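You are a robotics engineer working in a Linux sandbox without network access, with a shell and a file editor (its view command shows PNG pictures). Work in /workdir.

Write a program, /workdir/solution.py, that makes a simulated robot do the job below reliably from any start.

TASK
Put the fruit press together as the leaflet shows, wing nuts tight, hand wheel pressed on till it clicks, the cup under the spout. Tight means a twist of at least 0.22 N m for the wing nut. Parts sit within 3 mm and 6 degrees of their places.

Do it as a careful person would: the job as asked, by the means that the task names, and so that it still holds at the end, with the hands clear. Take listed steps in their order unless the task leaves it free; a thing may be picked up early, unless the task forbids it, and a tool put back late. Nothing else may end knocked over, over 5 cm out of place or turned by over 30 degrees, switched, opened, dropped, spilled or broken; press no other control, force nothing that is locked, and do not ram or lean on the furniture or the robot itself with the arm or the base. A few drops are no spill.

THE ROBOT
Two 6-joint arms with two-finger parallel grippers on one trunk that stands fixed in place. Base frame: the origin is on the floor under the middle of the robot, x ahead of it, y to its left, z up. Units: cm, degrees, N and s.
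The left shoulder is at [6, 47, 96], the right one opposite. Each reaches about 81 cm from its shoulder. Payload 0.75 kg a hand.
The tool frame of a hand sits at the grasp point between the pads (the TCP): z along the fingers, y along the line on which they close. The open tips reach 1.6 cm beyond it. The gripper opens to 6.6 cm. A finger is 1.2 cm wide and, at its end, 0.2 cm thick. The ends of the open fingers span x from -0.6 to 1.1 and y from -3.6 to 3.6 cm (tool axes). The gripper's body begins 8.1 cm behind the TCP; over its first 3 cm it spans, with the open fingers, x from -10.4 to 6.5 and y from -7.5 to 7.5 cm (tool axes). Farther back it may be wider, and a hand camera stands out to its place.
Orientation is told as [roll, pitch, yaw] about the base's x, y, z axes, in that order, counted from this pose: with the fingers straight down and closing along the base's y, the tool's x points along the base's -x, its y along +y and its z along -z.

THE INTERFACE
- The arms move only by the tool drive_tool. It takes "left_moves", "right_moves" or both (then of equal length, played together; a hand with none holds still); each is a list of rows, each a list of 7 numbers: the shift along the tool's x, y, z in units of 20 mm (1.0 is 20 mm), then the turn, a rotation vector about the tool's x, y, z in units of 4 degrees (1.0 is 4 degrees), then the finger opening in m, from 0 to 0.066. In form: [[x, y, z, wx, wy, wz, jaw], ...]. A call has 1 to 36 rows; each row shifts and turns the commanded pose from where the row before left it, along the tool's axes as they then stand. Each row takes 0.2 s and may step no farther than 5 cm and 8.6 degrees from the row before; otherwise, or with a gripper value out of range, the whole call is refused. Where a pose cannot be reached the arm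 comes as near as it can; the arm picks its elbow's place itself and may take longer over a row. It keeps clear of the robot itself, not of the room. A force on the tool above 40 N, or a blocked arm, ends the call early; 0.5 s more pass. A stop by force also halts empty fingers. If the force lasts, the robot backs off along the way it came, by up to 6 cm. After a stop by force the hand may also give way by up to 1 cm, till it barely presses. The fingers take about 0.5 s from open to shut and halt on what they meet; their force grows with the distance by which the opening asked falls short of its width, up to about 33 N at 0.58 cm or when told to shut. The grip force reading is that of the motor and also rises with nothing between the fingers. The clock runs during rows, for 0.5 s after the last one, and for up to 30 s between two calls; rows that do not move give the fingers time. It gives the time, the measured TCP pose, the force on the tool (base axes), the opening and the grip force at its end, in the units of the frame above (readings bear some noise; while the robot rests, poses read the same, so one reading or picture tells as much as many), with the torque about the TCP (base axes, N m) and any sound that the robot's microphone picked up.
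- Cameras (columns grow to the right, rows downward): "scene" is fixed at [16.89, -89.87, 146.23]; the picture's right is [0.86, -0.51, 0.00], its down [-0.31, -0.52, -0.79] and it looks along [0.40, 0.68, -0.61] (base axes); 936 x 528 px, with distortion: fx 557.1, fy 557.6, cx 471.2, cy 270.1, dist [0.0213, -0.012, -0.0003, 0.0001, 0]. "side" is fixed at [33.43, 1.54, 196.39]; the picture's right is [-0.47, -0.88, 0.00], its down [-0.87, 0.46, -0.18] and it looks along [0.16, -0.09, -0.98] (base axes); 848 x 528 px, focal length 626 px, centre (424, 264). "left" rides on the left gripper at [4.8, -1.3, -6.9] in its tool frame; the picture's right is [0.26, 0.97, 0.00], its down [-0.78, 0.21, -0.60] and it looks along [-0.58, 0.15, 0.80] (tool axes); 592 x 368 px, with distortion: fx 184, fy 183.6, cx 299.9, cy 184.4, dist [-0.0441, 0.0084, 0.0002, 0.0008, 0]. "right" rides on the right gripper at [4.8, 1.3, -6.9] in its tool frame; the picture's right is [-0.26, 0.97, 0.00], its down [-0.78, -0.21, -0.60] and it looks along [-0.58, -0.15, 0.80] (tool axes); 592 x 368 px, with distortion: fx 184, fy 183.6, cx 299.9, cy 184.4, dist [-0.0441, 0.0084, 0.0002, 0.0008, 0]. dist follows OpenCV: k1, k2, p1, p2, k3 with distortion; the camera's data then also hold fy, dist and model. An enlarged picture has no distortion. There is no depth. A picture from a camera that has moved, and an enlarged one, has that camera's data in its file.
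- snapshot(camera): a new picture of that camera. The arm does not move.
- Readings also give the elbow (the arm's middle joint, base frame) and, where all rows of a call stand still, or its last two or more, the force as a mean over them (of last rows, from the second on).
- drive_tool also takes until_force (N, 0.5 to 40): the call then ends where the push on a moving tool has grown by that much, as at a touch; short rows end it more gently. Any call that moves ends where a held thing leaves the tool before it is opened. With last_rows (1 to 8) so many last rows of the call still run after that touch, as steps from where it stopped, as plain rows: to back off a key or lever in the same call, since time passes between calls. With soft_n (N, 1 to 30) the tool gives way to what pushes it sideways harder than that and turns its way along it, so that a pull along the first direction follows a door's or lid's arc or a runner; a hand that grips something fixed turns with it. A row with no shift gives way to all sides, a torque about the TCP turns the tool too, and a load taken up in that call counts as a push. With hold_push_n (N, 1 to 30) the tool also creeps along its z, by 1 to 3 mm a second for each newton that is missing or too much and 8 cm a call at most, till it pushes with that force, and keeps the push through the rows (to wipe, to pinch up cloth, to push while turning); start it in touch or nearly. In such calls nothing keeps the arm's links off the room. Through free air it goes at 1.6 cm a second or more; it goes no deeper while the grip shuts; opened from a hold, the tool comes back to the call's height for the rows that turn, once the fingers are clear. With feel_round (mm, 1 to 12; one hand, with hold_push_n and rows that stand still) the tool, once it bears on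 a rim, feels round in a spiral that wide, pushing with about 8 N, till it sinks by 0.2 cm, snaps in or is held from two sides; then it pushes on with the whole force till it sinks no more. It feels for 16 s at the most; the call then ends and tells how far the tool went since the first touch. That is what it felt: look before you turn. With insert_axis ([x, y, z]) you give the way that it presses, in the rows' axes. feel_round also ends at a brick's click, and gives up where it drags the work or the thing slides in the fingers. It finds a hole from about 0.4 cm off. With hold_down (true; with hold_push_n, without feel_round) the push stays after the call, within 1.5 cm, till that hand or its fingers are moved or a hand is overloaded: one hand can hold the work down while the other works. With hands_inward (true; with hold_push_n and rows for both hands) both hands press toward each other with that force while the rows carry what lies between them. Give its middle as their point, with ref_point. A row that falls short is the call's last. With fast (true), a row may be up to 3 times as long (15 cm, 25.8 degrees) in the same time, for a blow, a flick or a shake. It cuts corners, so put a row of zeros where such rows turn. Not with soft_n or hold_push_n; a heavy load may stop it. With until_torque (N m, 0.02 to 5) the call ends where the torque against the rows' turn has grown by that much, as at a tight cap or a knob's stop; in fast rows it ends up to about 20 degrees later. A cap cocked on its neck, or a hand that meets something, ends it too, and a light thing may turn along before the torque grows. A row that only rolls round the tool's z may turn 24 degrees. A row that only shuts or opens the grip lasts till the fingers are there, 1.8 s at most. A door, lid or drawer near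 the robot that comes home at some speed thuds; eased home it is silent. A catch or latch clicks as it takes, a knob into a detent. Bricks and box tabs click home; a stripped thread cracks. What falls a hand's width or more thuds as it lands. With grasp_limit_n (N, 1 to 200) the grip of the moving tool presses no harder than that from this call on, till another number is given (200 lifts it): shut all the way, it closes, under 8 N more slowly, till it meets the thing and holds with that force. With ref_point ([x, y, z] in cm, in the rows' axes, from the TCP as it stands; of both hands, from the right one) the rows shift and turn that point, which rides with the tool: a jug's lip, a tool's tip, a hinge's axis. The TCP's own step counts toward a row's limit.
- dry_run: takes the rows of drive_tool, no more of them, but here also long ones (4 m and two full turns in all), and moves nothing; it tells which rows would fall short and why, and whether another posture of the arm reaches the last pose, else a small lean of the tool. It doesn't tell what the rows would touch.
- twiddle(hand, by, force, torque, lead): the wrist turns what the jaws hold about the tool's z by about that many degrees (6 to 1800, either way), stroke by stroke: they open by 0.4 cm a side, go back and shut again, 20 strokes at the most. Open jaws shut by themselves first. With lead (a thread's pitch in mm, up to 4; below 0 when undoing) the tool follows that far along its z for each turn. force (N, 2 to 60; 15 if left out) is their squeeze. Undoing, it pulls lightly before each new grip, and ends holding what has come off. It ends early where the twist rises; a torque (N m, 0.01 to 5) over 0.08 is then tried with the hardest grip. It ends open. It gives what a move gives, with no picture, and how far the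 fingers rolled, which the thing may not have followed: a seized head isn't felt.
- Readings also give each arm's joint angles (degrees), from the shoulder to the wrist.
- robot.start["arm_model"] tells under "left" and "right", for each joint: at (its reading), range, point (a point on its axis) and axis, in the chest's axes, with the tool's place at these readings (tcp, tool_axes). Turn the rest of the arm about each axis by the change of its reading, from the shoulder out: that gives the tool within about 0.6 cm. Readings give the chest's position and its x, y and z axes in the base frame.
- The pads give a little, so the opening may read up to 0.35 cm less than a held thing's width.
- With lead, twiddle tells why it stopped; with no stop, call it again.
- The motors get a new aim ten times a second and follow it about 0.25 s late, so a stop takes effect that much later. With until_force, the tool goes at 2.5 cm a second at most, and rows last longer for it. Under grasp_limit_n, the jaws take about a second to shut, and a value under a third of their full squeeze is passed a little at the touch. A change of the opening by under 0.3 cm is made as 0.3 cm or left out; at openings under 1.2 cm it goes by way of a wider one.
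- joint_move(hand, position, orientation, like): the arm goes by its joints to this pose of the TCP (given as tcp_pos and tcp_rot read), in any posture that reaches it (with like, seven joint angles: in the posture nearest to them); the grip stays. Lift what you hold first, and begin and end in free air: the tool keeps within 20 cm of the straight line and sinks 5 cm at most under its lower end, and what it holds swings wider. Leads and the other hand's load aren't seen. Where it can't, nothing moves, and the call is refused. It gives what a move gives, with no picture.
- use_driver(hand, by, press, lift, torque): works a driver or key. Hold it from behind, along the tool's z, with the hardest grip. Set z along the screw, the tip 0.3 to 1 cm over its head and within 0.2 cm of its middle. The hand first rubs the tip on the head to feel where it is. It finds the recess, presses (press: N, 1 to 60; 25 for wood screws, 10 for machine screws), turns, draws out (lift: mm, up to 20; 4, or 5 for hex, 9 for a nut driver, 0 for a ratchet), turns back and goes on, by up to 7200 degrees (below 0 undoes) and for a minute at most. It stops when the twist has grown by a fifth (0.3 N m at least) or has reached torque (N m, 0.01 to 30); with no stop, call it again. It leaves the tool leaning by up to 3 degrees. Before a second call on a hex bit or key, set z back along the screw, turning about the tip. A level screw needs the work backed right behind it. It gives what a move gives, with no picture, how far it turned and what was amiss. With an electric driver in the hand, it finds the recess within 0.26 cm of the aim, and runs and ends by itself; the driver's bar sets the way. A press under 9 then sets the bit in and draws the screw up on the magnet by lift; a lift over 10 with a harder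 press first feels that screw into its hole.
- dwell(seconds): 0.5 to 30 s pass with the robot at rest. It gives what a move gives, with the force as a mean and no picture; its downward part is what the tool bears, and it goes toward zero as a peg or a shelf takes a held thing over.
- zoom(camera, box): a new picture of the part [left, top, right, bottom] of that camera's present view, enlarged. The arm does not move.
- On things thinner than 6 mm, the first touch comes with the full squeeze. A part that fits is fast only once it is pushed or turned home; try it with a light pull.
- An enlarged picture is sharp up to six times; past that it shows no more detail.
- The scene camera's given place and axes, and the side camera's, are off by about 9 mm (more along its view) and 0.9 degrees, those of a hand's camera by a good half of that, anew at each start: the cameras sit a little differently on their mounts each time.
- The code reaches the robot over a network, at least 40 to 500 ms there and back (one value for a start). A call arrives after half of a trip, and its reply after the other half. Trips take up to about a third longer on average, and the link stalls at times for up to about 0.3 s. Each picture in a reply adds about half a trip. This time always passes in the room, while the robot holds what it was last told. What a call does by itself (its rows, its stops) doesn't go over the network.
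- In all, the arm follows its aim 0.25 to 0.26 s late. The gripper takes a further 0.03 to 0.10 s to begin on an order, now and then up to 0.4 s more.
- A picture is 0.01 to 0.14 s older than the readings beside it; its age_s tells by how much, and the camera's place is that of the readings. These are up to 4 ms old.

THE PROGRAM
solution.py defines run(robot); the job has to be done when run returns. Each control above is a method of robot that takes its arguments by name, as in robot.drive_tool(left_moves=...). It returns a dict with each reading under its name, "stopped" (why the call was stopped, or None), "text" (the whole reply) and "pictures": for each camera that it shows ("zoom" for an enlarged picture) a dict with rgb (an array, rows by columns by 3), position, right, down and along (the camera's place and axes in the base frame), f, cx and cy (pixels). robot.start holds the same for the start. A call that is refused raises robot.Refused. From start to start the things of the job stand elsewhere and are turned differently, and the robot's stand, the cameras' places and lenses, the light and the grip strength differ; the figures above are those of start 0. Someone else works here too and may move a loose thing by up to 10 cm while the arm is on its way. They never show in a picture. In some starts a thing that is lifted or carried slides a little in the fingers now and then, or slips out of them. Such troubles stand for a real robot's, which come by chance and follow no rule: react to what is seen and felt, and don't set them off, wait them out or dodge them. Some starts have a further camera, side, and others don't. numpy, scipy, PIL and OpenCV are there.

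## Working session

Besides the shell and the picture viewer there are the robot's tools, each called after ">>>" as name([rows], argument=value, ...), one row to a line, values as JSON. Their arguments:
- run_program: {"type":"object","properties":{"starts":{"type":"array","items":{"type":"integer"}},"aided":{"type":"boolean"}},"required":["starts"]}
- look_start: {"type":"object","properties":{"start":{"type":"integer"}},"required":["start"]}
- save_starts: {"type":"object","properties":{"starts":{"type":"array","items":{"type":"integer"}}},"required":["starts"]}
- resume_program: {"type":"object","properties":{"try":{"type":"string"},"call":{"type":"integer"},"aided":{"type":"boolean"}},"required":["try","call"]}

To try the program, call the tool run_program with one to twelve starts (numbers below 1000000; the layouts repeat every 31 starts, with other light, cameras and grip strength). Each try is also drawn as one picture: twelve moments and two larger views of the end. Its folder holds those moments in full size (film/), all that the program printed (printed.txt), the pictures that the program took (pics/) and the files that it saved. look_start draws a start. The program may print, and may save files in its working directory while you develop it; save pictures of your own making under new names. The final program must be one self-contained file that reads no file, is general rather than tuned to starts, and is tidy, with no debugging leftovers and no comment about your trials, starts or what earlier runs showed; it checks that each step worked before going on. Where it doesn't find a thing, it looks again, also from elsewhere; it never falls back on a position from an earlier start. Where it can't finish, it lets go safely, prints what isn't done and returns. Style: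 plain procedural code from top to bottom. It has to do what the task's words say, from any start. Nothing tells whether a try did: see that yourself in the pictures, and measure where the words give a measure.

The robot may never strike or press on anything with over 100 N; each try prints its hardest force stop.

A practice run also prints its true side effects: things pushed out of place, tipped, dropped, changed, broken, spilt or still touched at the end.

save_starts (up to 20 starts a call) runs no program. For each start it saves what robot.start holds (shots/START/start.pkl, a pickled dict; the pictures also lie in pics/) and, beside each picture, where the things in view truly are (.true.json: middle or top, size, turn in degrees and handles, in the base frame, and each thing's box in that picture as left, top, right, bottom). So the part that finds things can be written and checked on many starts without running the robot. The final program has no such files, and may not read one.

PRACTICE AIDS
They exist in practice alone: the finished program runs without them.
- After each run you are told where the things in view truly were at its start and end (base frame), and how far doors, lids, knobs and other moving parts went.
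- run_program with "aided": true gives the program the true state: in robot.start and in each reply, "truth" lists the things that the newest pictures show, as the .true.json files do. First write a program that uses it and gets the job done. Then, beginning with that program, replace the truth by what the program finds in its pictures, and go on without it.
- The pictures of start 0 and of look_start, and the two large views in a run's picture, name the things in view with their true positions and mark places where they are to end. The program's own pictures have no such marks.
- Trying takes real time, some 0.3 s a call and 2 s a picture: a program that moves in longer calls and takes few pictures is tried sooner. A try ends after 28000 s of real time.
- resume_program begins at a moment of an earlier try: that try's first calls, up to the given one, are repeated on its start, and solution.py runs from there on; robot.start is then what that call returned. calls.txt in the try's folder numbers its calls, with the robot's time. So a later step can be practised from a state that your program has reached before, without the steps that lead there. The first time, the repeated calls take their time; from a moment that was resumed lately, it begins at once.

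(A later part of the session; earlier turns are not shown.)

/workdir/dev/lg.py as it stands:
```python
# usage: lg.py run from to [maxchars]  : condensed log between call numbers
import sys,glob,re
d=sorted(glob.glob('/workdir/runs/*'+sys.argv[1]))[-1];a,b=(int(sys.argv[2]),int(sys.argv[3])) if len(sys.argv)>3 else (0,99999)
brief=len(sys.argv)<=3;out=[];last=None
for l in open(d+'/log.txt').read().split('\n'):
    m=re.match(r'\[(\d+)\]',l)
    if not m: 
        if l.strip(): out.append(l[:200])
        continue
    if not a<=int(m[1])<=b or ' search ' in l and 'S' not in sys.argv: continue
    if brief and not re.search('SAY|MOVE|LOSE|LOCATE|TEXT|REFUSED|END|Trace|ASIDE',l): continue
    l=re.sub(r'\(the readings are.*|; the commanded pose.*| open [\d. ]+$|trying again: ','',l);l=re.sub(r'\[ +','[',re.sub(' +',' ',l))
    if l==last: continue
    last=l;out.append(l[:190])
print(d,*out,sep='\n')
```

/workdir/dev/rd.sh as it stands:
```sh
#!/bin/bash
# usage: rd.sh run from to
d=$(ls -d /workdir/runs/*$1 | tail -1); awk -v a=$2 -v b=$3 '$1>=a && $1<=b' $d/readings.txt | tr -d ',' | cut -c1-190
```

```bash
cd /workdir/dev; cat src/f_vision.py src/g_search.py; cat harness.py
```

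```text
# ---------------------------------------------------------------- fitting models to pictures

def present_stance():
    return {arm.name: (arm.q, arm.opening) for arm in world.arms}


def make_view(camera, picture):
    """The picture as brightness and two colour contrasts, with the robot's stance when it was taken."""
    mix = np.array([[1 / 3, 1 / 3, 1 / 3], [1.5, -1.5, 0], [0, 1, -1]], np.float32)
    image = cv2.GaussianBlur(cv2.transform(np.log(picture['rgb'].astype(np.float32) + 16), mix), (0, 0), 0.8)
    return Record(camera=camera, lens=lens_of(picture), image=image, stance=present_stance(), maps={})


def project(lens, points):
    """Pixels of points in the camera's frame."""
    xy = points[..., :2] / np.maximum(points[..., 2:], 0.3)
    if lens.dist is not None:
        k1, k2, p1, p2, _ = lens.dist
        x, y = xy[..., 0], xy[..., 1]
        r2 = np.minimum(x * x + y * y, 9)
        g = 1 + k1 * r2 + k2 * r2 * r2
        xy = np.stack([x * g + 2 * p1 * x * y + p2 * (r2 + 2 * x * x), y * g + p1 * (r2 + 2 * y * y) + 2 * p2 * x * y], -1)
    return xy * lens.f + lens.centre


def in_picture(lens, points):
    uv = project(lens, points)
    return np.all((uv > 3) & (uv < lens.size - 4), -1) & (points[..., 2] > 1)


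def sample(image, uv):
    uv = uv.astype(np.float32)
    return cv2.remap(image, uv[..., 0], uv[..., 1], cv2.INTER_LINEAR)


def screens(camera, stance, but=None):
    """All that may stand in the camera's line of sight."""
    shapes = shapes_of([thing for thing in world.things if thing is not but], stance)
    for arm in world.arms:
        own = arm_shapes(arm, true_joints(arm, stance), stance[arm.name][1])
        shapes += own[but is arm.fingers:1 if camera.hand is arm else None]
    return shapes


def visible_marks(thing, camera, lens, stance, most=350):
    """Points and directions, in the room, of the thing's marks that the camera sees."""
    kind = thing.kind or fingers(round(stance[thing.hand.name][1], 2))
    T, C = place(thing, stance), place(camera, stance)
    eye = apply(inverse(T), C[:3, 3])
    points = seen_from(kind.marks, eye)
    k = np.nonzero(in_picture(lens, apply(inverse(C) @ T, points)))[0][:3 * most]
    k = k[~blocks(kind, eye, points[k])]
    k = k[~hidden_by(screens(camera, stance, thing), C[:3, 3], apply(T, points[k]))][:most]
    return apply(T, points[k]), kind.marks[k, 3:6] @ T[:3, :3].T


def grain(view, level):
    """Edge strength times twice the edge's direction, smoothed to that level of a pyramid."""
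    if ('grain', level) not in view.maps:
        if level:
            field = cv2.pyrDown(grain(view, level - 1)) * 1.6
        else:
            gx, gy = cv2.Sobel(view.image, cv2.CV_32F, 1, 0) / 4, cv2.Sobel(view.image, cv2.CV_32F, 0, 1) / 4
            xx, xy, yy = (gx * gx).sum(2), (gx * gy).sum(2), (gy * gy).sum(2)
            field = np.dstack([yy - xx, -2 * xy]) / (xx + yy + 0.02)[..., None]
        view.maps['grain', level] = field
    return view.maps['grain', level]


def grain_match(view, level, uv, along):
    field = sample(grain(view, level), uv / 2 ** level)
    x, y = along[..., 0], along[..., 1]
    return field[..., 0] * (x * x - y * y) + field[..., 1] * 2 * x * y


def lock_on(view, uv, along, G, S, spread):
    """The likeliest nudge within the covariance S that lays the marks on edges; G takes nudges to pixels."""
    values, vectors = np.linalg.eigh(S)
    root = vectors * np.sqrt(np.maximum(values, 0))
    pixels = (G[:120] @ root).reshape(-1, 6)
    kept, width = np.zeros((1, 6)), 1.3
    while width * spread > 0.8:
        tries = kept[world.random.integers(len(kept), size=1200)] + width * world.random.normal(size=(1200, 6))
        tries[:len(kept)] = kept
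        level = int(np.clip(np.log2(width * spread / 2.5), 0, 4))
        moved = uv[:120] + (tries @ pixels.T).reshape(len(tries), -1, 2)
        score = grain_match(view, level, moved, along[:120]).mean(1) - 0.004 * np.sum(tries ** 2, 1)
        kept, width = tries[np.argsort(-score)[:20]], width * 0.5
    return root @ kept[0]


def nearest_edges(view, uv, along, reach):
    """How far across each mark the best edge within reach lies, and how clear that edge is."""
    step = max(1.0, reach / 8)
    s = np.arange(-np.ceil(reach / step) - 2, np.ceil(reach / step) + 3) * step
    across = uv[:, None] + s[:, None] * np.c_[-along[:, 1], along[:, 0]][:, None]
    profile = sum(sample(view.image, across + k * along[:, None]) for k in (-1.5, 0, 1.5)) / 3
    slope = norm(profile[:, 2:] - profile[:, :-2])
    inner = slope[:, 1:-1]
    peaks = (inner >= slope[:, :-2]) & (inner > slope[:, 2:]) & (inner > 0.05)
    merit = np.where(peaks, np.sqrt(inner) * np.exp(-(s[2:-2] / reach) ** 2), 0)
    i, j = np.arange(len(uv)), merit.argmax(1)
    a, b, c = slope[i, j], slope[i, j + 1], slope[i, j + 2]
    return s[j + 2] + step * 0.5 * (a - c) / np.minimum(a - 2 * b + c, -1e-6), peaks[i, j] * np.minimum(b / 0.2, 1)


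def measure(thing, view):
    """Fit the thing's model to the view. The result is the nudge of the thing against the camera."""
    points, directions = visible_marks(thing, view.camera, view.lens, view.stance)
    if len(points) < 15:
        return None
    centre, into = points.mean(0), inverse(place(view.camera, view.stance))
    J = sway(thing, centre, view.stance) - sway(view.camera, centre, view.stance)
    S = J @ world.P @ J.T + 1e-8 * np.eye(6)
    scale = view.lens.f[0] / np.median(apply(into, points)[:, 2])
    noise = np.hypot(0.45, 0.015 * scale)

    def linearise(nudge):
        R = rot(nudge[3:])
        levers = (points - centre) @ R.T
        local = apply(into, centre + nudge[:3] + levers)
        uv = project(view.lens, local)
        G = np.stack([project(view.lens, local + 0.01 * axis) - uv for axis in into[:3, :3].T], -1) / 0.01
        along = unit(np.einsum('nij,nj->ni', G, directions @ R.T))
        return uv, along, np.concatenate([G, np.radians(np.cross(levers[:, None], G))], -1)

    uv, along, G = linearise(np.zeros(6))
    spread = np.sqrt(np.einsum('nij,jk,nik->', G, S, G) / len(G) / 2)
    nudge = lock_on(view, uv, along, G, S, spread)
    for reach in np.array([8, 6, 5, 4, 4]) * noise:
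        uv, along, G = linearise(nudge)
        offset, clear = nearest_edges(view, uv, along, reach)
        A = G[:, 1] * along[:, :1] - G[:, 0] * along[:, 1:]
        weight = clear / (1 + (3 * offset / reach) ** 2) ** 2
        weight *= min(0.3, 25 / max(weight.sum(), 1)) / noise ** 2
        H = A.T @ (A * weight[:, None])
        gain = np.linalg.inv(np.eye(6) + H @ S)
        pull = gain @ (A.T @ (weight * (offset + A @ nudge)))
        nudge = S @ pull
    agrees = (clear > 0) & (np.abs(offset) < 2 * noise)
    return Record(J=J, pull=pull, firmness=gain @ H, nudge=nudge, surprise=np.sqrt(nudge @ pull), count=len(points), scale=min(scale, 60),
                  quality=np.mean(agrees * np.clip(2 * grain_match(view, 0, uv[None], along)[0] + 0.5, 0, 1)))


def believe(fit):
    PJ = world.P @ fit.J.T
    world.x = world.x + PJ @ fit.pull
    world.P = world.P - PJ @ fit.firmness @ PJ.T
    world.P = (world.P + world.P.T) / 2


# ---------------------------------------------------------------- finding things on the table

TABLE_COLOUR = [5.0, 0.28, 0.33]
COLOURS = {'green': ([-1.1, -0.9, -0.15], [0.6, 0.3, 0.2]), 'slate': ([-1.0, -0.5, -0.5], [0.4, 0.15, 0.15]),
           'red': ([-0.3, 1.0, -0.25], [0.5, 0.4, 0.2]), 'brass': ([-0.4, 0.0, 0.7], [0.6, 0.2, 0.3]),
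           'oak': ([-0.6, 0.3, 0.36], [0.4, 0.15, 0.25]), 'pale': ([0.35, -0.27, -0.32], [0.4, 0.1, 0.1]),
           'enamel': ([-0.2, -0.25, -0.3], [0.6, 0.1, 0.12])}
WORK_AREA = np.array([[22.0, -70.0], [92.0, 72.0]])
CELL = 6


def open_sight(view, height):
    """Where, on a coarse grid of the picture, the camera sees down to that height, and the points it sees there."""
    C, lens = place(view.camera, view.stance), view.lens
    uv = np.stack(np.meshgrid(*[np.arange(0, n, CELL, dtype=float) for n in lens.size]), -1)
    xy = (uv - lens.centre) / lens.f
    for _ in range(3):
        xy += (uv - project(lens, np.dstack([xy, np.ones(xy.shape[:2])]))) / lens.f
    rays = np.dstack([xy, np.ones(xy.shape[:2])]) @ C[:3, :3].T
    points = C[:3, 3] + rays * (height - C[2, 3]) / np.minimum(rays[..., 2:], -1e-3)
    sight = np.all((points[..., :2] > WORK_AREA[0] - 10) & (points[..., :2] < WORK_AREA[1] + 10), -1)
    sight[sight] = ~hidden_by(screens(view.camera, view.stance), C[:3, 3], points[sight])
    return sight, points


def likeness(view, colour, level):
    """How near each pixel comes to the colour, which is told against that of the table."""
    if 'table' not in view.maps:
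        sight, points = open_sight(view, TABLE)
        sight &= (np.abs(points[..., 0] - 58) < 20) & (np.abs(points[..., 1]) < 55)
        view.maps['table'] = np.median(view.image[::CELL, ::CELL][sight], 0) if sight.sum() > 150 else TABLE_COLOUR
    if (colour, level) not in view.maps:
        mean, spread = np.array(COLOURS[colour], np.float32)
        view.maps[colour, level] = cv2.pyrDown(likeness(view, colour, level - 1)) if level else np.exp(
            -0.5 * np.sum(((view.image - np.float32(view.maps['table']) - mean) / spread) ** 2, -1))
    return view.maps[colour, level]


def evidence(kind, tries, views, sights, blur, marks):
    """How well the kind's colour and edges show at each of the poses tried, over all views that see it."""
    total, weight = np.zeros(len(tries)), np.full(len(tries), 0.6)
    for view, sight in zip(views, sights):
        T = inverse(place(view.camera, view.stance)) @ tries
        k = np.nonzero(sample(cv2.dilate(sight, np.ones((9, 9))), project(view.lens, T[None, :, :3, 3]) / CELL)[0])[0]
        if not len(k):
            continue
        R, t = np.swapaxes(T[k, :3, :3], 1, 2), T[k, None, :3, 3]
        level = int(np.clip(np.log2(blur * view.lens.f[0] / max(np.median(t[..., 2]), 5)), 0, 4))
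        uv, halo = project(view.lens, kind.spots @ R + t), project(view.lens, kind.halo @ R + t)
        seen, like = sample(sight, uv / CELL), likeness(view, kind.colour, level)
        score = np.mean(seen * (sample(like, uv / 2 ** level) - sample(like, halo / 2 ** level).mean(1, keepdims=True)), 1)
        if marks:
            points = seen_from(kind.marks[:marks], -np.einsum('kij,kj->ki', R, t[:, 0])) @ R + t
            uv = project(view.lens, points)
            along = unit(project(view.lens, points + 0.05 * kind.marks[:marks, 3:6] @ R) - uv)
            score += 2 * seen.mean(1) * grain_match(view, level, uv, along).mean(1)
        total[k] += score
        weight[k] += seen.mean(1)
    for thing in world.things:
        if thing.kind is kind:
            total[distance(kind, apply(inverse(place(thing)), tries[:, :3, :3] @ kind.middle + tries[:, :3, 3])) < 0.9] = 0
    return total / weight


def laid(kind, states):
    """Poses on the table for rows of x, y, yaw and the number of the way to lie."""
    places = pose(turns(2, states[:, 2]), np.c_[states[:, :2], np.full(len(states), TABLE)])
    return places @ np.array(kind.rests)[states[:, 3].astype(int)]


def search(kind, views, area=WORK_AREA, ways=(0,)):
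    """The likeliest poses of the kind within the area, best first, each with its score."""
    height = TABLE + max(apply(kind.rests[0], kind.spots)[:, 2].mean() - 1, 0.1)
    sights = [open_sight(view, height)[0].astype(np.float32) for view in views]
    n = int(np.clip(np.prod(area[1] - area[0]) * 2, 4000, 20000))
    states = np.c_[world.random.uniform(*area, (n, 2)), world.random.uniform(-kind.swing, kind.swing, n), world.random.choice(ways, n)]
    scores = evidence(kind, laid(kind, states), views, sights, 0.7, 0)
    for keep, blur, turn in ((40, 1.0, 1), (24, 0.7, 0.4), (16, 0.5, 0.15), (10, 0.3, 0.08), (6, 0.15, 0.04), (6, 0.1, 0.02)):
        states = np.repeat(states[peaks(states, scores, keep)], 50, 0)
        change = world.random.normal(size=(len(states), 3)) * [blur, blur, turn * kind.swing * min(4 / kind.radius, 1) ** 0.5]
        change *= world.random.uniform(0, 1.3, (len(states), 1))
        change[::50] = 0
        states[:, :3] += change
        scores = evidence(kind, laid(kind, states), views, sights, blur, 100 if kind.radius < 10 else 250)
    best = peaks(states, scores, 3, 3.5)
    return list(zip(laid(kind, states[best]), scores[best]))


def peaks(states, scores, count, apart=1.5):
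    scores, best = scores.copy(), []
    while len(best) < count and scores.max() > -np.inf:
        best.append(scores.argmax())
        scores[(norm(states[:, :2] - states[best[-1], :2]) < apart) & (states[:, 3] == states[best[-1], 3])] = -np.inf
    return best
# development harness: logging, overlays, checkpoints
from load import load
load(globals())
import pickle,time,os,sys,glob,traceback,builtins
np.set_printoptions(precision=2,suppress=True,linewidth=200)
G=globals();DEV=Record(n=0,pic=0,t0=time.time(),log=None,views=[],save=True,truth={},reply=None)
def log(*a):
    if DEV.log is None: DEV.log=open('log.txt','a')
    builtins.print(f'[{DEV.n}]',*[np.round(x,2) if isinstance(x,(float,np.floating,np.ndarray)) else x for x in a],file=DEV.log,flush=True)
NAMED={k:v for k,v in G.items() if isinstance(v,Record) and hasattr(v,'planes')}
NAMED['NO_WAY']=NO_WAY
class P_(pickle.Pickler):
    def persistent_id(s,o):
        if isinstance(o,Record):
            for k,v in NAMED.items():
                if o is v: return k
        if isinstance(o,Proxy): return 'robot'
        if isinstance(o,Record) and hasattr(o,'take'): return 'move'
class U_(pickle.Unpickler):
    def persistent_load(s,k): return NAMED.get(k)
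    def find_class(s,m,n): return Record if n in('Record','SimpleNamespace') else super().find_class(m,n)
def checkpoint(label,extra=None):
    with open(f'ck_{DEV.n}.pkl','wb') as f: P_(f).dump((vars(world),DEV.n,extra))
    log('== CHECKPOINT',label,f'real {time.time()-DEV.t0:.0f} cpu {time.process_time():.0f} mem {__import__("resource").getrusage(0).ru_maxrss//1000}')
def restore(path,robot=None):
    w,DEV.n,extra=U_(open(path,'rb')).load();vars(world).update(w);world.robot=robot;[vars(a).setdefault('bias',np.zeros(6)) for a in world.arms];return extra
class Proxy:
    def __init__(s,r): s._r=r;s.start=r.start;s.Refused=r.Refused
    def __getattr__(s,k):
        def f(**a):
            try: r=getattr(s._r,k)(**a)
            except s._r.Refused as e: log('REFUSED',k,str(e)[:200]);raise
            DEV.n+=1;DEV.reply=r
            if 'truth' in r and k in('zoom','snapshot'): DEV.truth=r['truth']
            if k not in('zoom','snapshot'):
                h=a.get('hand') or ('left' if 'left_moves' in a else 'right')
                builtins.print(DEV.n,round(r['t'],1),'<'.join(f.name for f in traceback.extract_stack()[-3:-10:-1] if f.name not in('w','<lambda>','drive','follow','<listcomp>'))[:50],h[0],r[h+'_tcp_pos'],r[h+'_tcp_rot'],'F',r[h+'_ft_force'],r[h+'_ft_torque'],r[h+'_finger_gap'],r['stopped'] or '',file=open('readings.txt','a'))
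            head='\n'.join(l for l in r['text'].split('\n') if not l.startswith(('t:','left_','right_','chest','left joints allow','right joints allow','stops so far')))
            if k not in('zoom','snapshot') and (r['stopped'] or head.strip()): log('TEXT',k,r['stopped'],head[:400].replace('\n',' | '))
            return r
        return f
DEV.verbose=False
_mv=make_view
def make_view(camera,picture):
    flush();v=_mv(camera,picture);v.rgb=picture['rgb'];v.n=DEV.n;v.things=[];DEV.views.append(v);return v
def draw(v,things,scale=1):
    im=v.rgb.copy() if scale==1 else cv2.resize(v.rgb,None,fx=scale,fy=scale,interpolation=cv2.INTER_CUBIC)
    for t in things:
        P,D=visible_marks(t,v.camera,v.lens,v.stance,600)
        uv=project(v.lens,apply(inverse(place(v.camera,v.stance)),P))
        for u in (uv+0.5)*scale-0.5: cv2.circle(im,(int(u[0]*16),int(u[1]*16)),10,(255,0,255),-1,cv2.LINE_AA,4)
    return im
def flush():
    DEV.views.clear()
_measure=measure
def measure(thing,view):
    f=_measure(thing,view)
    if f and DEV.fits: log('  fit',view.camera.name,f'f{view.lens.f[0]:.0f}',thing.kind.name if thing.kind else 'fingers',f.count,f'q{f.quality:.2f} s{f.surprise:.1f}',f.nudge)
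    return f
DEV.fits=False
_fit=fit
def fit(thing,view,*a):
    r=_fit(thing,view,*a)
    if DEV.save and hasattr(view,'rgb') and DEV.fits:
        view.things.append(thing);os.makedirs('ov',exist_ok=True)
        cv2.imwrite(f'ov/{view.n}.jpg',draw(view,view.things)[...,::-1],[1,88])
    return r
def gname(g): return f"{round(np.degrees(np.arccos(np.clip(-g.T[2,2],-1,1))))}{'w' if g.width>2.7 else ''}{'^' if g.T[2,0]>0.01 else ''}"
def inventory():
    for t in world.things: log(' ',t.kind.name,place(t)[:3,3],round(heading(place(t)[:,0])),'seated'*t.seated)
def guarded(f,robot):
    try: f(Proxy(robot))
    except Exception: log(traceback.format_exc());print(traceback.format_exc()[-600:])
    log(f'END real {time.time()-DEV.t0:.0f} cpu {time.process_time():.0f}')
_fb=find_base
def find_base(views):
    with open('views.pkl','wb') as f: P_(f).dump((vars(world),DEV.n,views))
    _fb(views)
_search=search
def search(kind,views,area=WORK_AREA,ways=(0,)):
    t0=time.process_time();R=_search(kind,views,area,ways)
    if kind is not BASE: log(' search',kind.name,len(views),'|'.join(f'{T[0,3]:.1f},{T[1,3]:.1f},{T[2,3]:.1f} {heading(T[:,0]):.0f} s{q:.2f}' for T,q in R[:2]),f'{time.process_time()-t0:.1f}s')
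    return R
_fit2=fit
def fit(thing,view,*a):
    r=_fit2(thing,view,*a)
    if r is False and DEV.bad and hasattr(view,'rgb') and thing.kind:
        os.makedirs('bad',exist_ok=True);f=DEV.last;n=f'bad/{view.n}_{view.camera.name}_{thing.kind.name}'
        log('  misfit',view.camera.name,thing.kind.name,f.count,f'q{f.quality:.2f} s{f.surprise:.1f}',f.nudge)
        x,P=world.x,world.P;believe(f);cv2.imwrite(n+'.jpg',draw(view,[thing])[...,::-1],[1,85]);world.x,world.P=x,P
    return r
DEV.bad=True
_measure2=measure
def measure(thing,view):
    DEV.last=_measure2(thing,view);return DEV.last
```

```bash
cd /workdir/dev; for s in 35 36 38 44 45 47; do python lg.py 050_start$s | cut -c1-150 | awk '!seen[substr($0,index($0,"]"))]++' | tail -22; done
```

```text
/workdir/runs/050_start35
[49] MOVE sleeve left 33 cost 1.8 [35.92 -2.86] direct idx 26
[86] MOVE sleeve right 0 cost 0.7 [32.83 -37.72] direct idx 17
[122] MOVE yoke left 58 cost 2.6 [59.81 13.25] direct idx 1
[200] MOVE nut right 90w cost 9.8 [31.59 -20.62] relay [32.12 0.16] idx 0
[232] MOVE nut left 110w cost 4.4 [32.25 0.5 ] direct idx 4
[426] LOCATE nut True [32.2 -10.62 74.84]
[426] MOVE nut right 80w^ cost 5.3 [32.2 -10.62] direct idx 17
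[471] REFUSED drive_tool row 3 steps farther than a row can; nothing moved
[471] SAY the robot refused a move
[472] SAY there is no free way for the arm
[476] SAY giving up: a wing nut could not be tightened; not done: the right wing nut, the hand wheel, the cup
[477] END real 1774 cpu 158
/workdir/runs/050_start36
[49] MOVE sleeve left 24 cost 1.5 [52.78 44.85] direct idx 27
[83] MOVE sleeve right 12 cost 0.9 [40.7 -18.98] direct idx 3
[121] MOVE yoke left 42 cost 2.5 [61.13 28.21] direct idx 1
[164] MOVE nut left 100w cost 3.9 [31.52 1.38] direct idx 4
[265] TEXT drive_tool stopped in row 4 (left hand): the held thing left the tool
[357] MOVE nut left 90w^ cost 10.2 [31.79 13.62] relay [33.59 1.1 ] idx 0
[364] LOSE nut [31.79 13.62 75.26]
[364] SAY the nut is not where it was
[371] LOCATE nut True [33.46 5.7 74.84]
[371] MOVE nut right 70w^ cost 5.1 [33.46 5.7 ] direct idx 18
[398] TEXT drive_tool stopped in row 9 (right hand): the force on the tool passed its limit at 40 N 
[398] SAY the arm met something on its way
[398] PUT ASIDE
[413] MOVE nut right 70w^ cost 4.9 [64.48 -25.84] direct idx 17
[417] SAY the nut has shifted
[419] MOVE nut right 80w^ cost 5.2 [64.57 -25.96] direct idx 16
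[464] REFUSED drive_tool row 2 steps farther than a row can; nothing moved
[464] SAY the robot refused a move
[489] SAY there is no free way for the arm
[497] SAY giving up: a wing nut could not be tightened; not done: the right wing nut, the hand wheel, the cup
[498] END real 1506 cpu 145
/workdir/runs/050_start38
[54] MOVE sleeve left 82 cost 2.3 [45.01 16.51] direct idx 28
[92] MOVE sleeve right 58 cost 2.5 [62.59 -41.6 ] direct idx 5
[130] MOVE yoke left 58 cost 2.5 [74.95 26.97] direct idx 1
[146] TEXT drive_tool stopped in row 6 (left hand): the force on the tool passed its limit at 40 N 
[146] SAY the arm met something on its way
[146] PUT ASIDE
[149] TEXT drive_tool stopped in row 4 (left hand): the force on the tool passed its limit at 40 N 
[165] MOVE yoke left 58 cost 2.3 [77.85 36. ] direct idx 1
[183] SAY the yoke sticks
[185] MOVE yoke left 58 cost 2.5 [77.82 36.05] direct idx 1
[296] SAY giving up: the yoke could not be put in its place; not done: the yoke, the left wing nut, the right wing nut, the hand wheel, the cup
[310] END real 1026 cpu 101
/workdir/runs/050_start44
[51] MOVE sleeve left 24 cost 1.6 [43.19 19.93] direct idx 27
[84] MOVE sleeve right 45 cost 8.0 [66.7 -6.27] direct idx 5
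[121] MOVE yoke left 42 cost 1.6 [64.18 30.6 ] direct idx 1
[165] MOVE nut left 90w cost 4.1 [55.75 47.14] direct idx 4
[281] TEXT drive_tool stopped in row 3 (left hand): the held thing left the tool
[309] TEXT drive_tool stopped in row 2 (left hand): the held thing left the tool
[346] MOVE nut right 80w cost 4.2 [50.84 -13.07] direct idx 10
[399] TEXT drive_tool stopped in row 1 (right hand): the held thing left the tool
[464] TEXT drive_tool stopped in row 5 (right hand): the held thing left the tool
[551] MOVE wheel right 42 cost 1.2 [34.02 -48.51] direct idx 3
[604] TEXT drive_tool stopped in row 4 (right hand): the force on the tool passed its limit at 50 N 
[627] TEXT drive_tool stopped in row 4 (right hand): the force on the tool passed its limit at 45 N 
[652] TEXT drive_tool stopped in row 4 (right hand): the force on the tool passed its limit at 42 N 
[663] TEXT drive_tool stopped in row 6 (right hand): the force on the tool passed its limit at 43 N 
[663] SAY the arm met something on its way
[663] PUT ASIDE
[663] SAY there is no free way for the arm
[663] SAY giving up: the wheel could not be put in its place; not done: the hand wheel, the cup
[664] END real 2198 cpu 152
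/workdir/runs/050_start45
[49] MOVE sleeve right 50 cost 2.2 [38.48 -18.97] direct idx 2
[85] MOVE sleeve right 0 cost 0.7 [40.09 -26.04] direct idx 3
[124] MOVE yoke left 50 cost 2.3 [61.49 14.85] direct idx 1
[157] TEXT drive_tool stopped in row 1 (left hand): the force on the tool passed its limit at 40 N 
[157] SAY the arm met something on its way
[157] PUT ASIDE
[158] TEXT drive_tool stopped in row 9 (left hand): the held thing left the tool
[158] LOSE yoke [49.32 -8.09 88.86]
[158] SAY the yoke slipped out of the fingers
[161] SAY there is no free way for the arm
[173] SAY giving up: the yoke could not be put in its place; not done: the yoke, the left wing nut, the right wing nut, the hand wheel, the cup
[173] END real 745 cpu 141
/workdir/runs/050_start47
[50] MOVE sleeve left 24 cost 1.3 [38.01 4.82] direct idx 26
[86] MOVE sleeve right 24 cost 1.2 [30.95 14. ] direct idx 3
[120] MOVE yoke left 42 cost 1.7 [58.61 20.68] direct idx 1
[162] MOVE nut right 90w cost 9.3 [27.58 -10.55] relay [31.89 3.84] idx 0
[191] MOVE nut left 90w cost 3.8 [32.06 3.77] direct idx 4
[358] MOVE nut left 99w^ cost 18.9 [44.17 5.24] relay [32.5 3.15] idx 0
[364] SAY the nut has shifted
[366] SAY no arm can bring the nut to its place
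[376] SAY giving up: the nut could not be put in its place; not done: the right wing nut, the hand wheel, the cup
[378] END real 1361 cpu 239
```

```bash
cd /workdir/dev; python lg.py 050_start35 400 480 | cut -c1-170; ./rd.sh 050_start35 455 477
```

```text
/workdir/runs/050_start35
[426] LOCATE nut True [32.2 -10.62 74.84]
[426] MOVE nut right 80w^ cost 5.3 [32.2 -10.62] direct idx 17
[430] nut pose [32.2 -10.62 74.84] lean 90 roll -0 yaw -74
[435] nut pose [32.2 -10.62 74.84] lean 90 roll -0 yaw -74
[439] held 3.49 [0.17 -0.51 -0.1 0.33 0.81 0.64]
[444] seat look True right doubt [-0.03 0.04 -0.01] 
[451] seat look True scene right side doubt [-0.01 -0. 0.01] 
[453] peck True [0.01 -0.03 -0.06]
[454] lower True [0.01 -0.03 -0.06] [-8.3, -2.0, 7.4]
[456] thread True
[463] nut pose [50.51 -19.73 93.98] lean 0 roll -0 yaw 138
[463] inspect nut [0.01 -9.8 19.97] lean 1.0 
[463] == CHECKPOINT 7 install real 1691 cpu 134 mem 336
[471] REFUSED drive_tool row 3 steps farther than a row can; nothing moved
[471] swings 277:-0.11o 258:0.08o 238:0.11o 218:0.09o
[471] SAY the robot refused a move
[472] SAY there is no free way for the arm
[473] SAY there is no free way for the arm
[474] SAY there is no free way for the arm
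[475] SAY there is no free way for the arm
[476] SAY there is no free way for the arm
[476] SAY giving up: a wing nut could not be tightened; not done: the right wing nut, the hand wheel, the cup
[477] END real 1774 cpu 158
455 1062.0 glide<start_thread<thread_in<deliver r [50.25 -20.66 95.87] [28.3 80.2 -103.0] F [-3.1 -3.2 1.6] [0.12 0.19 0.15] 3.49 
456 1063.4 glide<start_thread<thread_in<deliver r [50.2 -20.64 95.9] [23.2 78.8 -108.1] F [1.1 0.6 -9.9] [0.17 -0.12 -0.01] 3.49 
457 1064.8 rest<let_go<deliver<carry<install r [50.21 -20.64 95.9] [22.9 78.7 -108.3] F [-1.8 0.3 -3.3] [0.13 -0.06 0.0] 3.49 
458 1066.4 set_jaws<let_go<deliver<carry<install r [50.26 -20.67 95.93] [22.7 78.7 -108.8] F [1.0 0.3 -1.7] [0.01 -0.01 0.06] 4.79 
459 1069.4 glide<run_back<let_go<deliver<carry<install r [47.54 -24.0 97.21] [25.1 79.0 -106.6] F [4.9 2.8 -2.8] [-0.08 0.04 -0.06] 4.79 
460 1070.8 rest<run_back<let_go<deliver<carry<install r [47.61 -24.11 97.17] [23.7 78.9 -108.4] F [0.6 -0.4 -2.8] [0.08 -0.02 0.06] 4.79 
464 1076.3 set_jaws<tighten<fasten<run<main r [47.78 -24.18 97.27] [24.1 79.1 -108.5] F [1.1 -0.8 -1.5] [0.05 -0.01 0.05] 5.19 
465 1084.0 sweep<travel<near<tighten<fasten r [48.24 -22.76 96.71] [-118.6 -85.4 165.5] F [0.8 0.8 1.8] [-0.05 0.09 0.03] 5.19 
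466 1085.5 rest<near<tighten<fasten<run r [48.48 -22.55 96.77] [-113.8 -85.0 161.0] F [-2.7 -1.2 0.9] [0.04 -0.1 0.05] 5.19 
467 1089.0 glide<tighten<fasten<run<main r [51.46 -19.71 96.66] [-115.2 -85.6 161.8] F [-3.2 -2.4 1.5] [-0.02 -0.15 0.06] 5.19 
468 1091.8 swing<tighten<fasten<run r [50.63 -19.39 96.49] [-106.5 -85.5 -155.4] F [-5.5 -0.5 1.9] [0.01 -0.06 -0.11] 5.19 
469 1093.9 swing<tighten<fasten<run r [50.96 -19.44 96.4] [-108.0 -85.7 -173.8] F [5.5 0.2 -4.3] [0.03 0.02 0.08] 5.19 
470 1095.9 swing<tighten<fasten<run r [51.35 -19.54 96.57] [-110.8 -85.9 169.0] F [4.7 0.3 -4.0] [0.05 0.03 0.11] 5.19 
471 1098.0 swing<tighten<fasten<run r [51.36 -19.65 96.53] [157.8 -88.4 -120.0] F [4.2 1.4 -3.7] [0.08 -0.03 0.09] 5.19 
472 1100.3 set_jaws<tighten<fasten<run<main r [51.44 -19.55 96.38] [151.0 -89.3 -113.0] F [-2.2 -0.9 -0.7] [-0.1 0.09 -0.01] 5.19 
473 1105.0 set_jaws<tighten<fasten<run<main r [51.47 -19.35 96.25] [-116.7 -90.0 155.1] F [-3.0 -1.5 -1.0] [0.03 -0.12 -0.01] 5.19 
474 1111.4 set_jaws<tighten<fasten<run<main r [51.69 -19.25 96.39] [-109.0 -89.9 147.3] F [-2.3 -1.8 1.2] [-0.02 -0.02 0.07] 5.19 
475 1118.2 set_jaws<tighten<fasten<run<main r [51.81 -19.2 96.43] [-81.4 -89.9 119.7] F [-2.3 -2.6 0.4] [0.05 -0.14 0.03] 5.19 
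476 1124.8 set_jaws<tighten<fasten<run<main r [51.93 -19.12 96.53] [-95.7 -89.8 134.0] F [-2.8 -2.3 1.0] [0.04 -0.08 0.0] 5.19 
477 1136.0 sweep<travel<park<run<main<guarded r [32.38 -46.94 117.93] [-0.4 -40.0 0.0] F [0.0 -1.0 -2.9] [0.0 -0.08 0.08] 5.19 
```

```bash
cd /workdir/dev; python lg.py 050_start38 130 200 | cut -c1-170; ./rd.sh 050_start38 131 186
```

```text
/workdir/runs/050_start38
[130] inspect stave [-5.78 -20.37 0.76] lean 1.0 err[-0. -0. -0.04] tilt 0/1
[130] MOVE yoke left 58 cost 2.5 [74.95 26.97] direct idx 1
[142] held 1.42 [-0.01 0.04 -0.02 -0.22 -0.09 -0.03]
[146] TEXT drive_tool stopped in row 6 (left hand): the force on the tool passed its limit at 40 N 
[146] SAY the arm met something on its way
[146] PUT ASIDE
[149] TEXT drive_tool stopped in row 4 (left hand): the force on the tool passed its limit at 40 N 
[149] SAY the arm met something on its way
[149] PUT ASIDE
[154] seat look True left doubt [-0.09 0.27 -0.05] err[-0.04 0.14 -0.02] tilt 9/8
[159] lower True [-0.27 0.22 -0.09] [-7.2, 3.1, -2.1]
[165] MOVE yoke left 58 cost 2.3 [77.85 36. ] direct idx 1
[177] held 1.42 [0.06 -0.08 -0.03 0.28 0.09 0.04]
[183] SAY the yoke sticks
[185] MOVE yoke left 58 cost 2.5 [77.82 36.05] direct idx 1
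[196] held 1.39 [-0.01 -0.01 -0.07 0.26 0.23 0.06]
[200] TEXT drive_tool stopped in row 6 (left hand): the force on the tool passed its limit at 40 N 
[200] SAY the arm met something on its way
[200] PUT ASIDE
131 288.2 sweep<travel<park<carry<install r [32.29 -47.19 118.07] [-0.2 -40.7 -0.2] F [3.1 -0.5 3.9] [0.01 -0.06 0.1] 4.03 
132 289.9 set_jaws<grasp<carry<install<run l [31.85 47.0 117.76] [-0.4 -40.4 0.6] F [1.3 -1.4 0.1] [-0.02 0.08 0.06] 3.7 
133 294.3 sweep<travel<near<grasp<carry<install l [72.3 29.09 86.74] [-3.2 -57.7 -35.0] F [-7.5 1.2 2.5] [-0.01 0.05 -0.07] 3.7 
134 295.7 rest<near<grasp<carry<install l [72.36 29.08 86.73] [-2.5 -57.7 -35.8] F [-2.4 0.4 0.1] [0.02 -0.01 0.02] 3.7 
136 298.6 glide<grasp<carry<install<run l [73.52 28.5 85.35] [-2.1 -57.3 -35.7] F [-8.9 1.0 2.3] [-0.07 -0.05 -0.06] 3.7 
137 301.4 run_up<settle<grasp<carry<install l [73.81 28.26 84.73] [-2.2 -57.4 -35.6] F [-9.1 2.1 2.6] [-0.02 0.01 -0.03] 3.7 
138 304.2 run_up<settle<grasp<carry<install l [73.6 28.06 84.72] [-2.8 -57.6 -35.0] F [-8.3 1.6 3.3] [0.04 -0.02 0.06] 3.7 
140 306.9 glide<grasp<carry<install<run l [74.2 27.42 83.27] [-3.3 -57.6 -35.2] F [-8.6 1.4 2.7] [0.01 -0.05 0.03] 3.7 
141 309.7 run_up<settle<grasp<carry<install l [74.68 27.27 82.46] [-2.9 -57.5 -35.5] F [-8.3 1.3 2.1] [-0.05 0.0 -0.07] 3.7 
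142 311.4 set_jaws<grasp<carry<install<run l [74.65 27.22 82.43] [-3.0 -57.4 -35.3] F [4.3 -1.3 0.1] [-0.01 -0.07 0.04] 1.42 
143 314.0 draw_out<carry<install<run<main l [74.05 27.29 83.78] [-4.1 -55.6 -34.7] F [7.7 -0.4 -8.4] [0.05 -0.05 0.06] 1.42 
145 316.4 glide<travel<near<deliver<carry<install l [74.23 26.64 83.14] [-4.7 -54.4 -34.8] F [-9.6 2.6 -1.0] [0.05 -0.08 0.05] 1.42 
146 318.5 sweep<travel<near<deliver<carry<install l [73.53 26.03 85.44] [-10.3 -48.3 -32.7] F [3.2 0.1 -2.0] [0.02 0.02 0.0] 1.42 stopped in row 6 (left hand): the force on the tool passed i
147 320.6 glide<travel<near<deliver<put_aside l [75.76 27.82 87.61] [-10.0 -49.3 -32.8] F [-14.7 1.4 -2.2] [0.0 -0.09 0.04] 1.42 
148 321.9 swing_to<travel<near<deliver<put_aside<tidy_up l [75.72 27.92 87.32] [-9.5 -49.0 -33.2] F [1.7 -0.5 -3.7] [0.01 -0.05 0.11] 1.42 
149 323.6 sweep<travel<near<deliver<put_aside l [73.77 28.25 83.95] [-12.2 -42.9 -31.9] F [-6.1 0.7 -1.7] [0.04 0.03 0.01] 1.42 stopped in row 4 (left hand): the force on the tool passed its
150 325.4 glide<travel<near<deliver<put_aside l [72.75 29.06 83.07] [-12.9 -42.4 -31.5] F [36.3 -5.5 -13.7] [0.07 -0.05 -0.08] 1.42 
151 326.6 swing_to<travel<near<deliver<put_aside<tidy_up l [72.63 29.12 83.1] [-12.7 -42.1 -31.8] F [-9.8 1.7 -1.7] [-0.03 -0.04 0.11] 1.42 
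152 331.9 sweep<travel<near<deliver<put_aside l [77.36 36.05 85.6] [-2.1 -56.2 17.4] F [-0.2 -0.3 -1.5] [0.02 0.1 0.0] 1.39 
153 333.3 rest<near<deliver<put_aside<tidy_up l [77.3 36.06 85.48] [-2.6 -56.1 17.9] F [0.8 -0.4 -3.4] [-0.02 0.05 -0.07] 1.39 
155 337.5 glide<deliver<put_aside<tidy_up<install l [77.02 35.82 82.59] [-2.5 -47.0 18.2] F [-2.4 -0.2 -1.2] [0.02 0.07 -0.01] 1.39 
156 340.3 run_up<settle<deliver<put_aside<tidy_up l [77.17 35.96 82.37] [-2.5 -47.4 18.5] F [0.0 0.5 0.0] [-0.03 0.17 0.01] 1.39 
157 343.1 run_up<settle<deliver<put_aside<tidy_up l [77.2 36.03 82.38] [-2.5 -47.4 18.6] F [-4.0 1.8 -1.2] [0.03 0.12 0.02] 1.39 
158 345.9 run_up<settle<deliver<put_aside<tidy_up l [77.3 36.01 82.81] [-2.4 -47.8 18.3] F [0.3 1.0 -1.4] [0.01 0.07 0.02] 1.39 
159 347.3 glide<lower<deliver<put_aside l [77.54 35.77 82.45] [-3.3 -48.5 18.5] F [-7.2 3.1 -2.1] [0.01 0.13 0.06] 1.39 
160 348.6 rest<let_go<deliver<put_aside<tidy_up l [77.51 35.7 82.38] [-3.1 -48.3 18.1] F [-5.2 2.6 -3.0] [0.01 -0.05 -0.06] 1.39 
161 350.2 set_jaws<let_go<deliver<put_aside<tidy_up l [77.63 35.69 82.63] [-3.0 -48.8 17.8] F [6.2 -1.6 -2.9] [0.01 0.13 0.06] 3.89 
162 353.2 glide<run_back<let_go<deliver<put_aside l [74.75 34.68 86.71] [-3.7 -50.2 17.8] F [11.3 -3.0 -3.2] [0.02 0.08 0.06] 3.89 
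163 354.6 rest<run_back<let_go<deliver<put_aside l [74.85 34.55 86.96] [-3.8 -50.4 17.7] F [-2.1 1.2 -2.5] [-0.02 -0.02 0.0] 3.89 
166 358.7 set_jaws<grasp<carry<install<run l [74.99 34.49 87.27] [-4.2 -50.7 17.8] F [-2.6 0.6 -2.3] [-0.01 -0.06 0.02] 3.6 
167 360.6 sweep<travel<near<grasp<carry<install l [74.68 35.15 86.82] [-2.0 -57.4 17.5] F [9.7 -3.1 -2.9] [0.06 0.06 0.06] 3.6 
168 362.0 rest<near<grasp<carry<install l [74.66 35.1 86.8] [-2.7 -57.2 18.3] F [-5.9 2.2 -0.5] [0.0 -0.05 -0.06] 3.6 
170 364.9 glide<grasp<carry<install<run l [76.04 34.97 85.28] [-2.8 -56.6 17.2] F [-9.6 2.4 2.5] [0.03 0.0 0.05] 3.6 
171 367.7 run_up<settle<grasp<carry<install l [76.35 35.05 84.68] [-2.2 -56.6 16.5] F [-6.6 1.2 2.1] [-0.02 0.07 0.05] 3.6 
172 370.6 run_up<settle<grasp<carry<install l [76.3 35.45 84.71] [-2.0 -56.5 16.5] F [-9.5 2.2 2.9] [0.03 0.01 0.12] 3.6 
174 373.2 glide<grasp<carry<install<run l [77.19 35.77 83.07] [-1.6 -56.6 16.6] F [-8.0 2.6 3.1] [-0.07 -0.04 0.0] 3.6 
175 376.0 run_up<settle<grasp<carry<install l [77.56 36.09 82.33] [-1.3 -56.5 16.6] F [-9.8 2.6 2.9] [-0.01 0.0 0.01] 3.6 
176 378.8 run_up<settle<grasp<carry<install l [77.56 35.92 82.38] [-1.5 -56.7 16.5] F [-9.6 2.3 3.0] [-0.01 0.0 0.06] 3.6 
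177 380.4 set_jaws<grasp<carry<install<run l [77.62 35.89 82.39] [-1.5 -56.8 16.5] F [2.2 -0.7 0.2] [0.06 0.16 0.03] 1.42 
178 382.9 draw_out<carry<install<run<main l [77.15 35.98 83.33] [0.2 -54.6 15.1] F [4.5 -1.1 -7.8] [-0.04 -0.05 -0.07] 1.42 
179 384.5 glide<draw_out<carry<install<run l [77.72 35.84 82.35] [-1.4 -57.0 16.2] F [-9.1 1.7 2.7] [0.04 0.04 0.04] 1.42 
180 386.0 rest<let_go<draw_out<carry<install l [77.8 35.86 82.37] [-1.8 -57.0 16.6] F [-2.9 0.9 0.1] [0.01 0.01 -0.02] 1.42 
181 388.0 set_jaws<let_go<draw_out<carry<install l [77.89 35.77 82.51] [-1.8 -57.3 16.2] F [-2.9 1.8 0.7] [0.06 0.02 0.05] 3.63 
182 390.8 glide<run_back<let_go<draw_out<carry<install l [74.47 34.86 84.87] [-2.1 -57.7 16.2] F [9.8 -2.6 -4.0] [0.01 0.06 0.04] 3.63 
183 392.3 rest<run_back<let_go<draw_out<carry<install l [74.53 34.71 84.93] [-2.5 -57.6 16.1] F [-5.5 1.6 -0.4] [-0.03 0.0 -0.03] 3.63 
186 396.3 set_jaws<grasp<carry<install<run l [74.64 34.64 85.16] [-2.5 -57.8 15.9] F [-3.7 1.1 0.7] [-0.06 0.0 0.09] 3.63 
```

```bash
cd /workdir/dev; python lg.py 050_start44 551 670 | cut -c1-150; ./rd.sh 050_start44 575 664 | awk '{ $3=substr($3,1,22); print }' | cut -c1-130 | sed -n '1,34p;62,80p'
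```

```text
/workdir/runs/050_start44
[551] MOVE wheel right 42 cost 1.2 [34.02 -48.51] direct idx 3
[564] held 2.46 [-0.05 0.22 -0.07 -0.42 0.07 -0.14]
[569] seat look True right doubt [-0.03 -0.01 0.01] 
[574] seat look True right side doubt [-0.01 -0. 0.01] 
[577] peck True [-0.07 -0.04 -1.02]
[578] lower False [-0.08 -0.05 -1.01] [5.6, 8.2, 4.2]
[583] seat look True right side doubt [-0.01 -0. 0.01] 
[586] seat look True left doubt [-0. -0.01 -0. ] 
[590] peck True [-0. 0.04 -0.81]
[592] lower True [-0.06 -0.01 -0.23] [6.4, 9.7, 3.3]
[604] TEXT drive_tool stopped in row 4 (right hand): the force on the tool passed its limit at 50 N 
[605] click False
[613] seat look True right left side doubt [0.01 0. -0. ] 
[615] peck True [-0.01 0.07 -0.6 ]
[617] lower True [-0.06 0. -0.23] [6.0, 8.1, 2.8]
[627] TEXT drive_tool stopped in row 4 (right hand): the force on the tool passed its limit at 45 N 
[628] click False
[634] seat look True right left side doubt [0.01 0. -0. ] 
[637] seat look True left doubt [0. 0.01 0.01] 
[641] peck True [-0.03 0.05 -0.64]
[643] lower True [-0. -0.04 -0.27] [7.2, 10.2, 3.4]
[652] TEXT drive_tool stopped in row 4 (right hand): the force on the tool passed its limit at 42 N 
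[653] click False
[661] seat look True right left side doubt [-0.01 0. 0.01] 
[663] TEXT drive_tool stopped in row 6 (right hand): the force on the tool passed its limit at 43 N 
[663] SAY the arm met something on its way
[663] PUT ASIDE
[663] SAY there is no free way for the arm
[663] PUT ASIDE
[663] SAY there is no free way for the arm
[663] PUT ASIDE
[663] SAY there is no free way for the arm
[663] PUT ASIDE
[663] SAY there is no free way for the arm
[663] PUT ASIDE
[663] SAY there is no free way for the arm
[663] PUT ASIDE
[663] SAY there is no free way for the arm
[663] SAY giving up: the wheel could not be put in its place; not done: the hand wheel, the cup
[663] PUT ASIDE
[664] END real 2198 cpu 152
575 1075.2 run_up<settle<thread_i r [54.24 0.83 104.47] [-5.5 -46.0 36.3] F [8.2 9.7 2.2] [-0.09 0.09 0.01] 2.46
576 1077.6 run_up<settle<thread_i r [53.99 0.83 104.24] [-5.1 -45.3 36.4] F [7.4 9.4 1.0] [-0.1 0.09 -0.01] 2.46
577 1080.0 run_up<peck<thread_in< r [54.16 0.89 103.6] [-5.1 -45.7 36.3] F [8.2 9.6 2.6] [-0.1 0.1 0.0] 2.46
578 1081.0 glide<lower<thread_in< r [54.14 0.89 103.59] [-4.8 -46.1 36.2] F [5.6 8.2 4.2] [-0.14 0.13 -0.04] 2.46
579 1082.2 draw_out<thread_in<del r [54.12 0.86 104.39] [-4.8 -45.4 36.1] F [-8.5 -9.8 -4.8] [0.03 -0.06 -0.02] 2.46
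580 1084.6 run_up<settle<thread_i r [54.22 0.73 104.72] [-5.0 -45.6 36.0] F [3.8 4.6 0.3] [-0.06 0.06 -0.01] 2.46
581 1085.6 rest<take_aim<thread_i r [54.2 0.68 104.69] [-5.0 -45.4 36.0] F [-3.3 -3.4 -1.6] [-0.01 0.01 0.02] 2.46
584 1091.9 sweep<travel<watch<tak l [56.19 15.43 104.95] [6.5 80.1 87.6] F [-5.6 1.9 0.2] [0.07 -0.05 -0.05] 5.15
585 1092.9 rest<watch<take_aim<th l [56.18 15.45 104.91] [6.4 80.0 87.4] F [2.2 -0.6 -0.2] [-0.04 0.0 0.08] 5.15
587 1095.6 run_up<settle<thread_i r [54.18 0.84 103.87] [-5.2 -45.3 36.8] F [9.9 11.4 1.7] [-0.11 0.08 0.04] 2.46
588 1098.0 run_up<settle<thread_i r [54.16 0.87 104.34] [-4.9 -45.6 36.7] F [9.2 9.6 2.7] [-0.05 0.06 0.03] 2.46
589 1100.5 run_up<peck<thread_in< r [54.11 0.78 103.63] [-5.1 -46.0 36.8] F [8.5 10.4 3.2] [-0.02 0.02 0.03] 2.46
590 1102.9 run_up<peck<thread_in< r [54.09 0.83 103.35] [-5.2 -45.6 37.0] F [8.6 9.6 2.4] [-0.1 0.1 0.0] 2.46
591 1103.9 glide<lower<thread_in< r [54.12 0.87 102.77] [-5.1 -45.7 36.9] F [8.0 9.9 3.1] [-0.05 0.14 0.04] 2.46
592 1104.9 glide<lower<thread_in< r [54.1 0.88 102.77] [-4.8 -46.1 36.7] F [6.4 9.7 3.3] [-0.08 0.23 0.01] 2.46
593 1106.0 rest<press_home<thread r [54.09 0.87 102.78] [-4.8 -46.1 36.6] F [1.5 2.5 0.5] [0.02 0.07 -0.01] 2.46
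594 1107.4 press_home<thread_in<d r [54.04 0.85 102.75] [-4.1 -45.8 36.2] F [7.9 7.2 7.4] [-0.22 -0.09 -0.01] 2.46
595 1108.8 press_home<thread_in<d r [54.03 0.83 102.74] [-3.2 -45.9 35.4] F [14.7 13.8 10.0] [-0.19 -0.2 -0.01] 2.46
596 1110.2 press_home<thread_in<d r [54.04 0.8 102.73] [-2.2 -45.4 34.5] F [7.0 4.2 6.3] [0.22 -0.53 0.02] 2.46
597 1111.6 press_home<thread_in<d r [54.05 0.78 102.69] [-1.5 -45.1 33.8] F [7.3 3.1 11.3] [0.26 -0.54 0.02] 2.46
598 1113.0 press_home<thread_in<d r [54.02 0.74 102.67] [-0.6 -45.1 33.2] F [23.0 20.0 17.0] [-0.01 -0.17 -0.03] 2.46
599 1114.5 press_home<thread_in<d r [54.0 0.7 102.64] [0.8 -44.8 32.0] F [21.9 18.6 19.4] [0.2 -0.4 -0.02] 2.46
600 1115.9 press_home<thread_in<d r [53.88 0.56 102.38] [1.3 -43.8 31.5] F [15.3 11.2 21.1] [0.28 -0.59 0.11] 2.48
601 1117.3 press_home<thread_in<d r [53.86 0.56 102.37] [1.5 -43.8 31.4] F [17.5 12.4 23.1] [0.26 -0.63 0.15] 2.46
602 1118.7 press_home<thread_in<d r [53.87 0.54 102.34] [2.4 -43.6 30.6] F [17.3 12.5 25.9] [0.21 -0.81 0.07] 2.48
603 1120.2 press_home<thread_in<d r [53.87 0.52 102.33] [3.0 -43.4 30.1] F [18.4 11.8 26.6] [0.34 -1.03 0.09] 2.48
604 1121.5 press_home<thread_in<d r [53.96 0.49 102.51] [3.1 -43.7 30.0] F [-1.2 -1.1 4.2] [-0.23 0.06 -0.04] 2.5 stopped in row 4
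605 1123.5 press_home<thread_in<d r [53.84 0.7 103.11] [-4.4 -45.4 36.1] F [3.0 3.1 -1.0] [-0.3 0.26 -0.03] 2.48
606 1124.9 draw_out<thread_in<del r [53.73 0.61 105.4] [-3.8 -45.9 35.2] F [-5.4 -7.5 -5.1] [0.05 -0.06 -0.05] 2.46
607 1127.3 run_up<settle<thread_i r [53.85 0.94 105.9] [-5.0 -46.8 36.7] F [9.6 11.1 2.0] [-0.08 0.09 -0.03] 2.46
608 1129.8 run_up<settle<thread_i r [53.91 0.83 104.69] [-4.6 -45.5 36.3] F [9.8 10.7 2.2] [-0.07 0.09 0.02] 2.46
609 1132.3 run_up<settle<thread_i r [54.2 0.82 104.59] [-5.0 -45.7 36.5] F [4.0 4.1 -1.3] [0.0 0.0 -0.03] 2.46
610 1133.3 rest<take_aim<thread_i r [54.16 0.82 104.46] [-4.8 -45.5 36.4] F [7.5 8.9 1.4] [-0.05 0.01 -0.01] 2.46
614 1136.6 run_up<settle<thread_i r [53.93 0.56 104.01] [-4.3 -43.6 36.7] F [7.2 8.3 1.5] [-0.08 0.13 0.03] 2.46
646 1183.1 press_home<thread_in<d r [53.96 0.52 102.4] [-2.5 -40.9 35.8] F [13.6 12.2 10.5] [-0.17 -0.24 -0.06] 2.46
647 1184.5 press_home<thread_in<d r [53.95 0.5 102.4] [-2.1 -40.8 35.4] F [6.2 2.0 4.3] [0.18 -0.6 0.03] 2.46
648 1185.9 press_home<thread_in<d r [53.94 0.48 102.38] [-1.3 -40.7 34.9] F [10.1 5.7 7.6] [0.21 -0.67 0.08] 2.46
649 1187.3 press_home<thread_in<d r [53.94 0.47 102.36] [-0.8 -40.6 34.5] F [20.7 16.9 15.0] [0.13 -0.62 0.05] 2.46
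650 1188.7 press_home<thread_in<d r [53.95 0.47 102.33] [0.0 -40.4 33.9] F [12.4 7.2 13.2] [0.41 -0.79 0.11] 2.48
651 1190.1 press_home<thread_in<d r [53.95 0.46 102.31] [0.5 -40.3 33.5] F [15.2 9.6 16.6] [0.44 -0.86 0.14] 2.48
652 1191.6 press_home<thread_in<d r [54.04 0.39 102.59] [1.3 -40.7 33.0] F [6.1 4.9 3.7] [-0.17 0.03 0.03] 2.48 stopped in row 4 (
653 1193.8 press_home<thread_in<d r [53.92 0.49 102.94] [-3.8 -41.3 36.3] F [-8.1 -9.8 -3.3] [0.05 0.0 0.01] 2.48
654 1195.0 draw_out<thread_in<del r [53.9 0.39 103.86] [-4.0 -40.6 35.9] F [-8.5 -9.5 -3.8] [0.07 -0.04 -0.03] 2.48
655 1197.4 run_up<settle<thread_i r [54.12 0.43 104.58] [-4.3 -40.7 36.0] F [1.7 2.0 -1.2] [-0.02 0.0 0.04] 2.48
656 1199.8 run_up<settle<thread_i r [53.96 0.63 103.55] [-4.3 -40.1 36.2] F [9.4 11.8 1.4] [-0.06 0.07 0.03] 2.48
657 1202.2 run_up<settle<thread_i r [54.05 0.7 103.83] [-4.1 -40.7 36.0] F [9.2 12.4 2.9] [-0.04 0.06 0.07] 2.48
658 1203.2 rest<take_aim<thread_i r [54.03 0.65 103.75] [-3.9 -40.5 35.7] F [3.2 2.7 0.6] [-0.09 0.06 -0.06] 2.48
662 1206.7 run_up<settle<thread_i r [52.34 -0.79 98.65] [-5.9 -27.7 36.4] F [-13.8 -9.9 21.2] [-0.04 0.29 -0.05] 2.48
663 1208.4 run_up<settle<thread_i r [52.35 -0.82 98.68] [-6.0 -27.6 36.4] F [3.4 5.6 6.1] [-0.19 0.21 0.04] 2.48 stopped in row 6 
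664 1241.6 sweep<travel<park<run< l [32.38 47.08 118.03] [0.0 -40.1 -0.6] F [2.7 -1.7 3.7] [-0.07 0.1 0.0] 5.15
```

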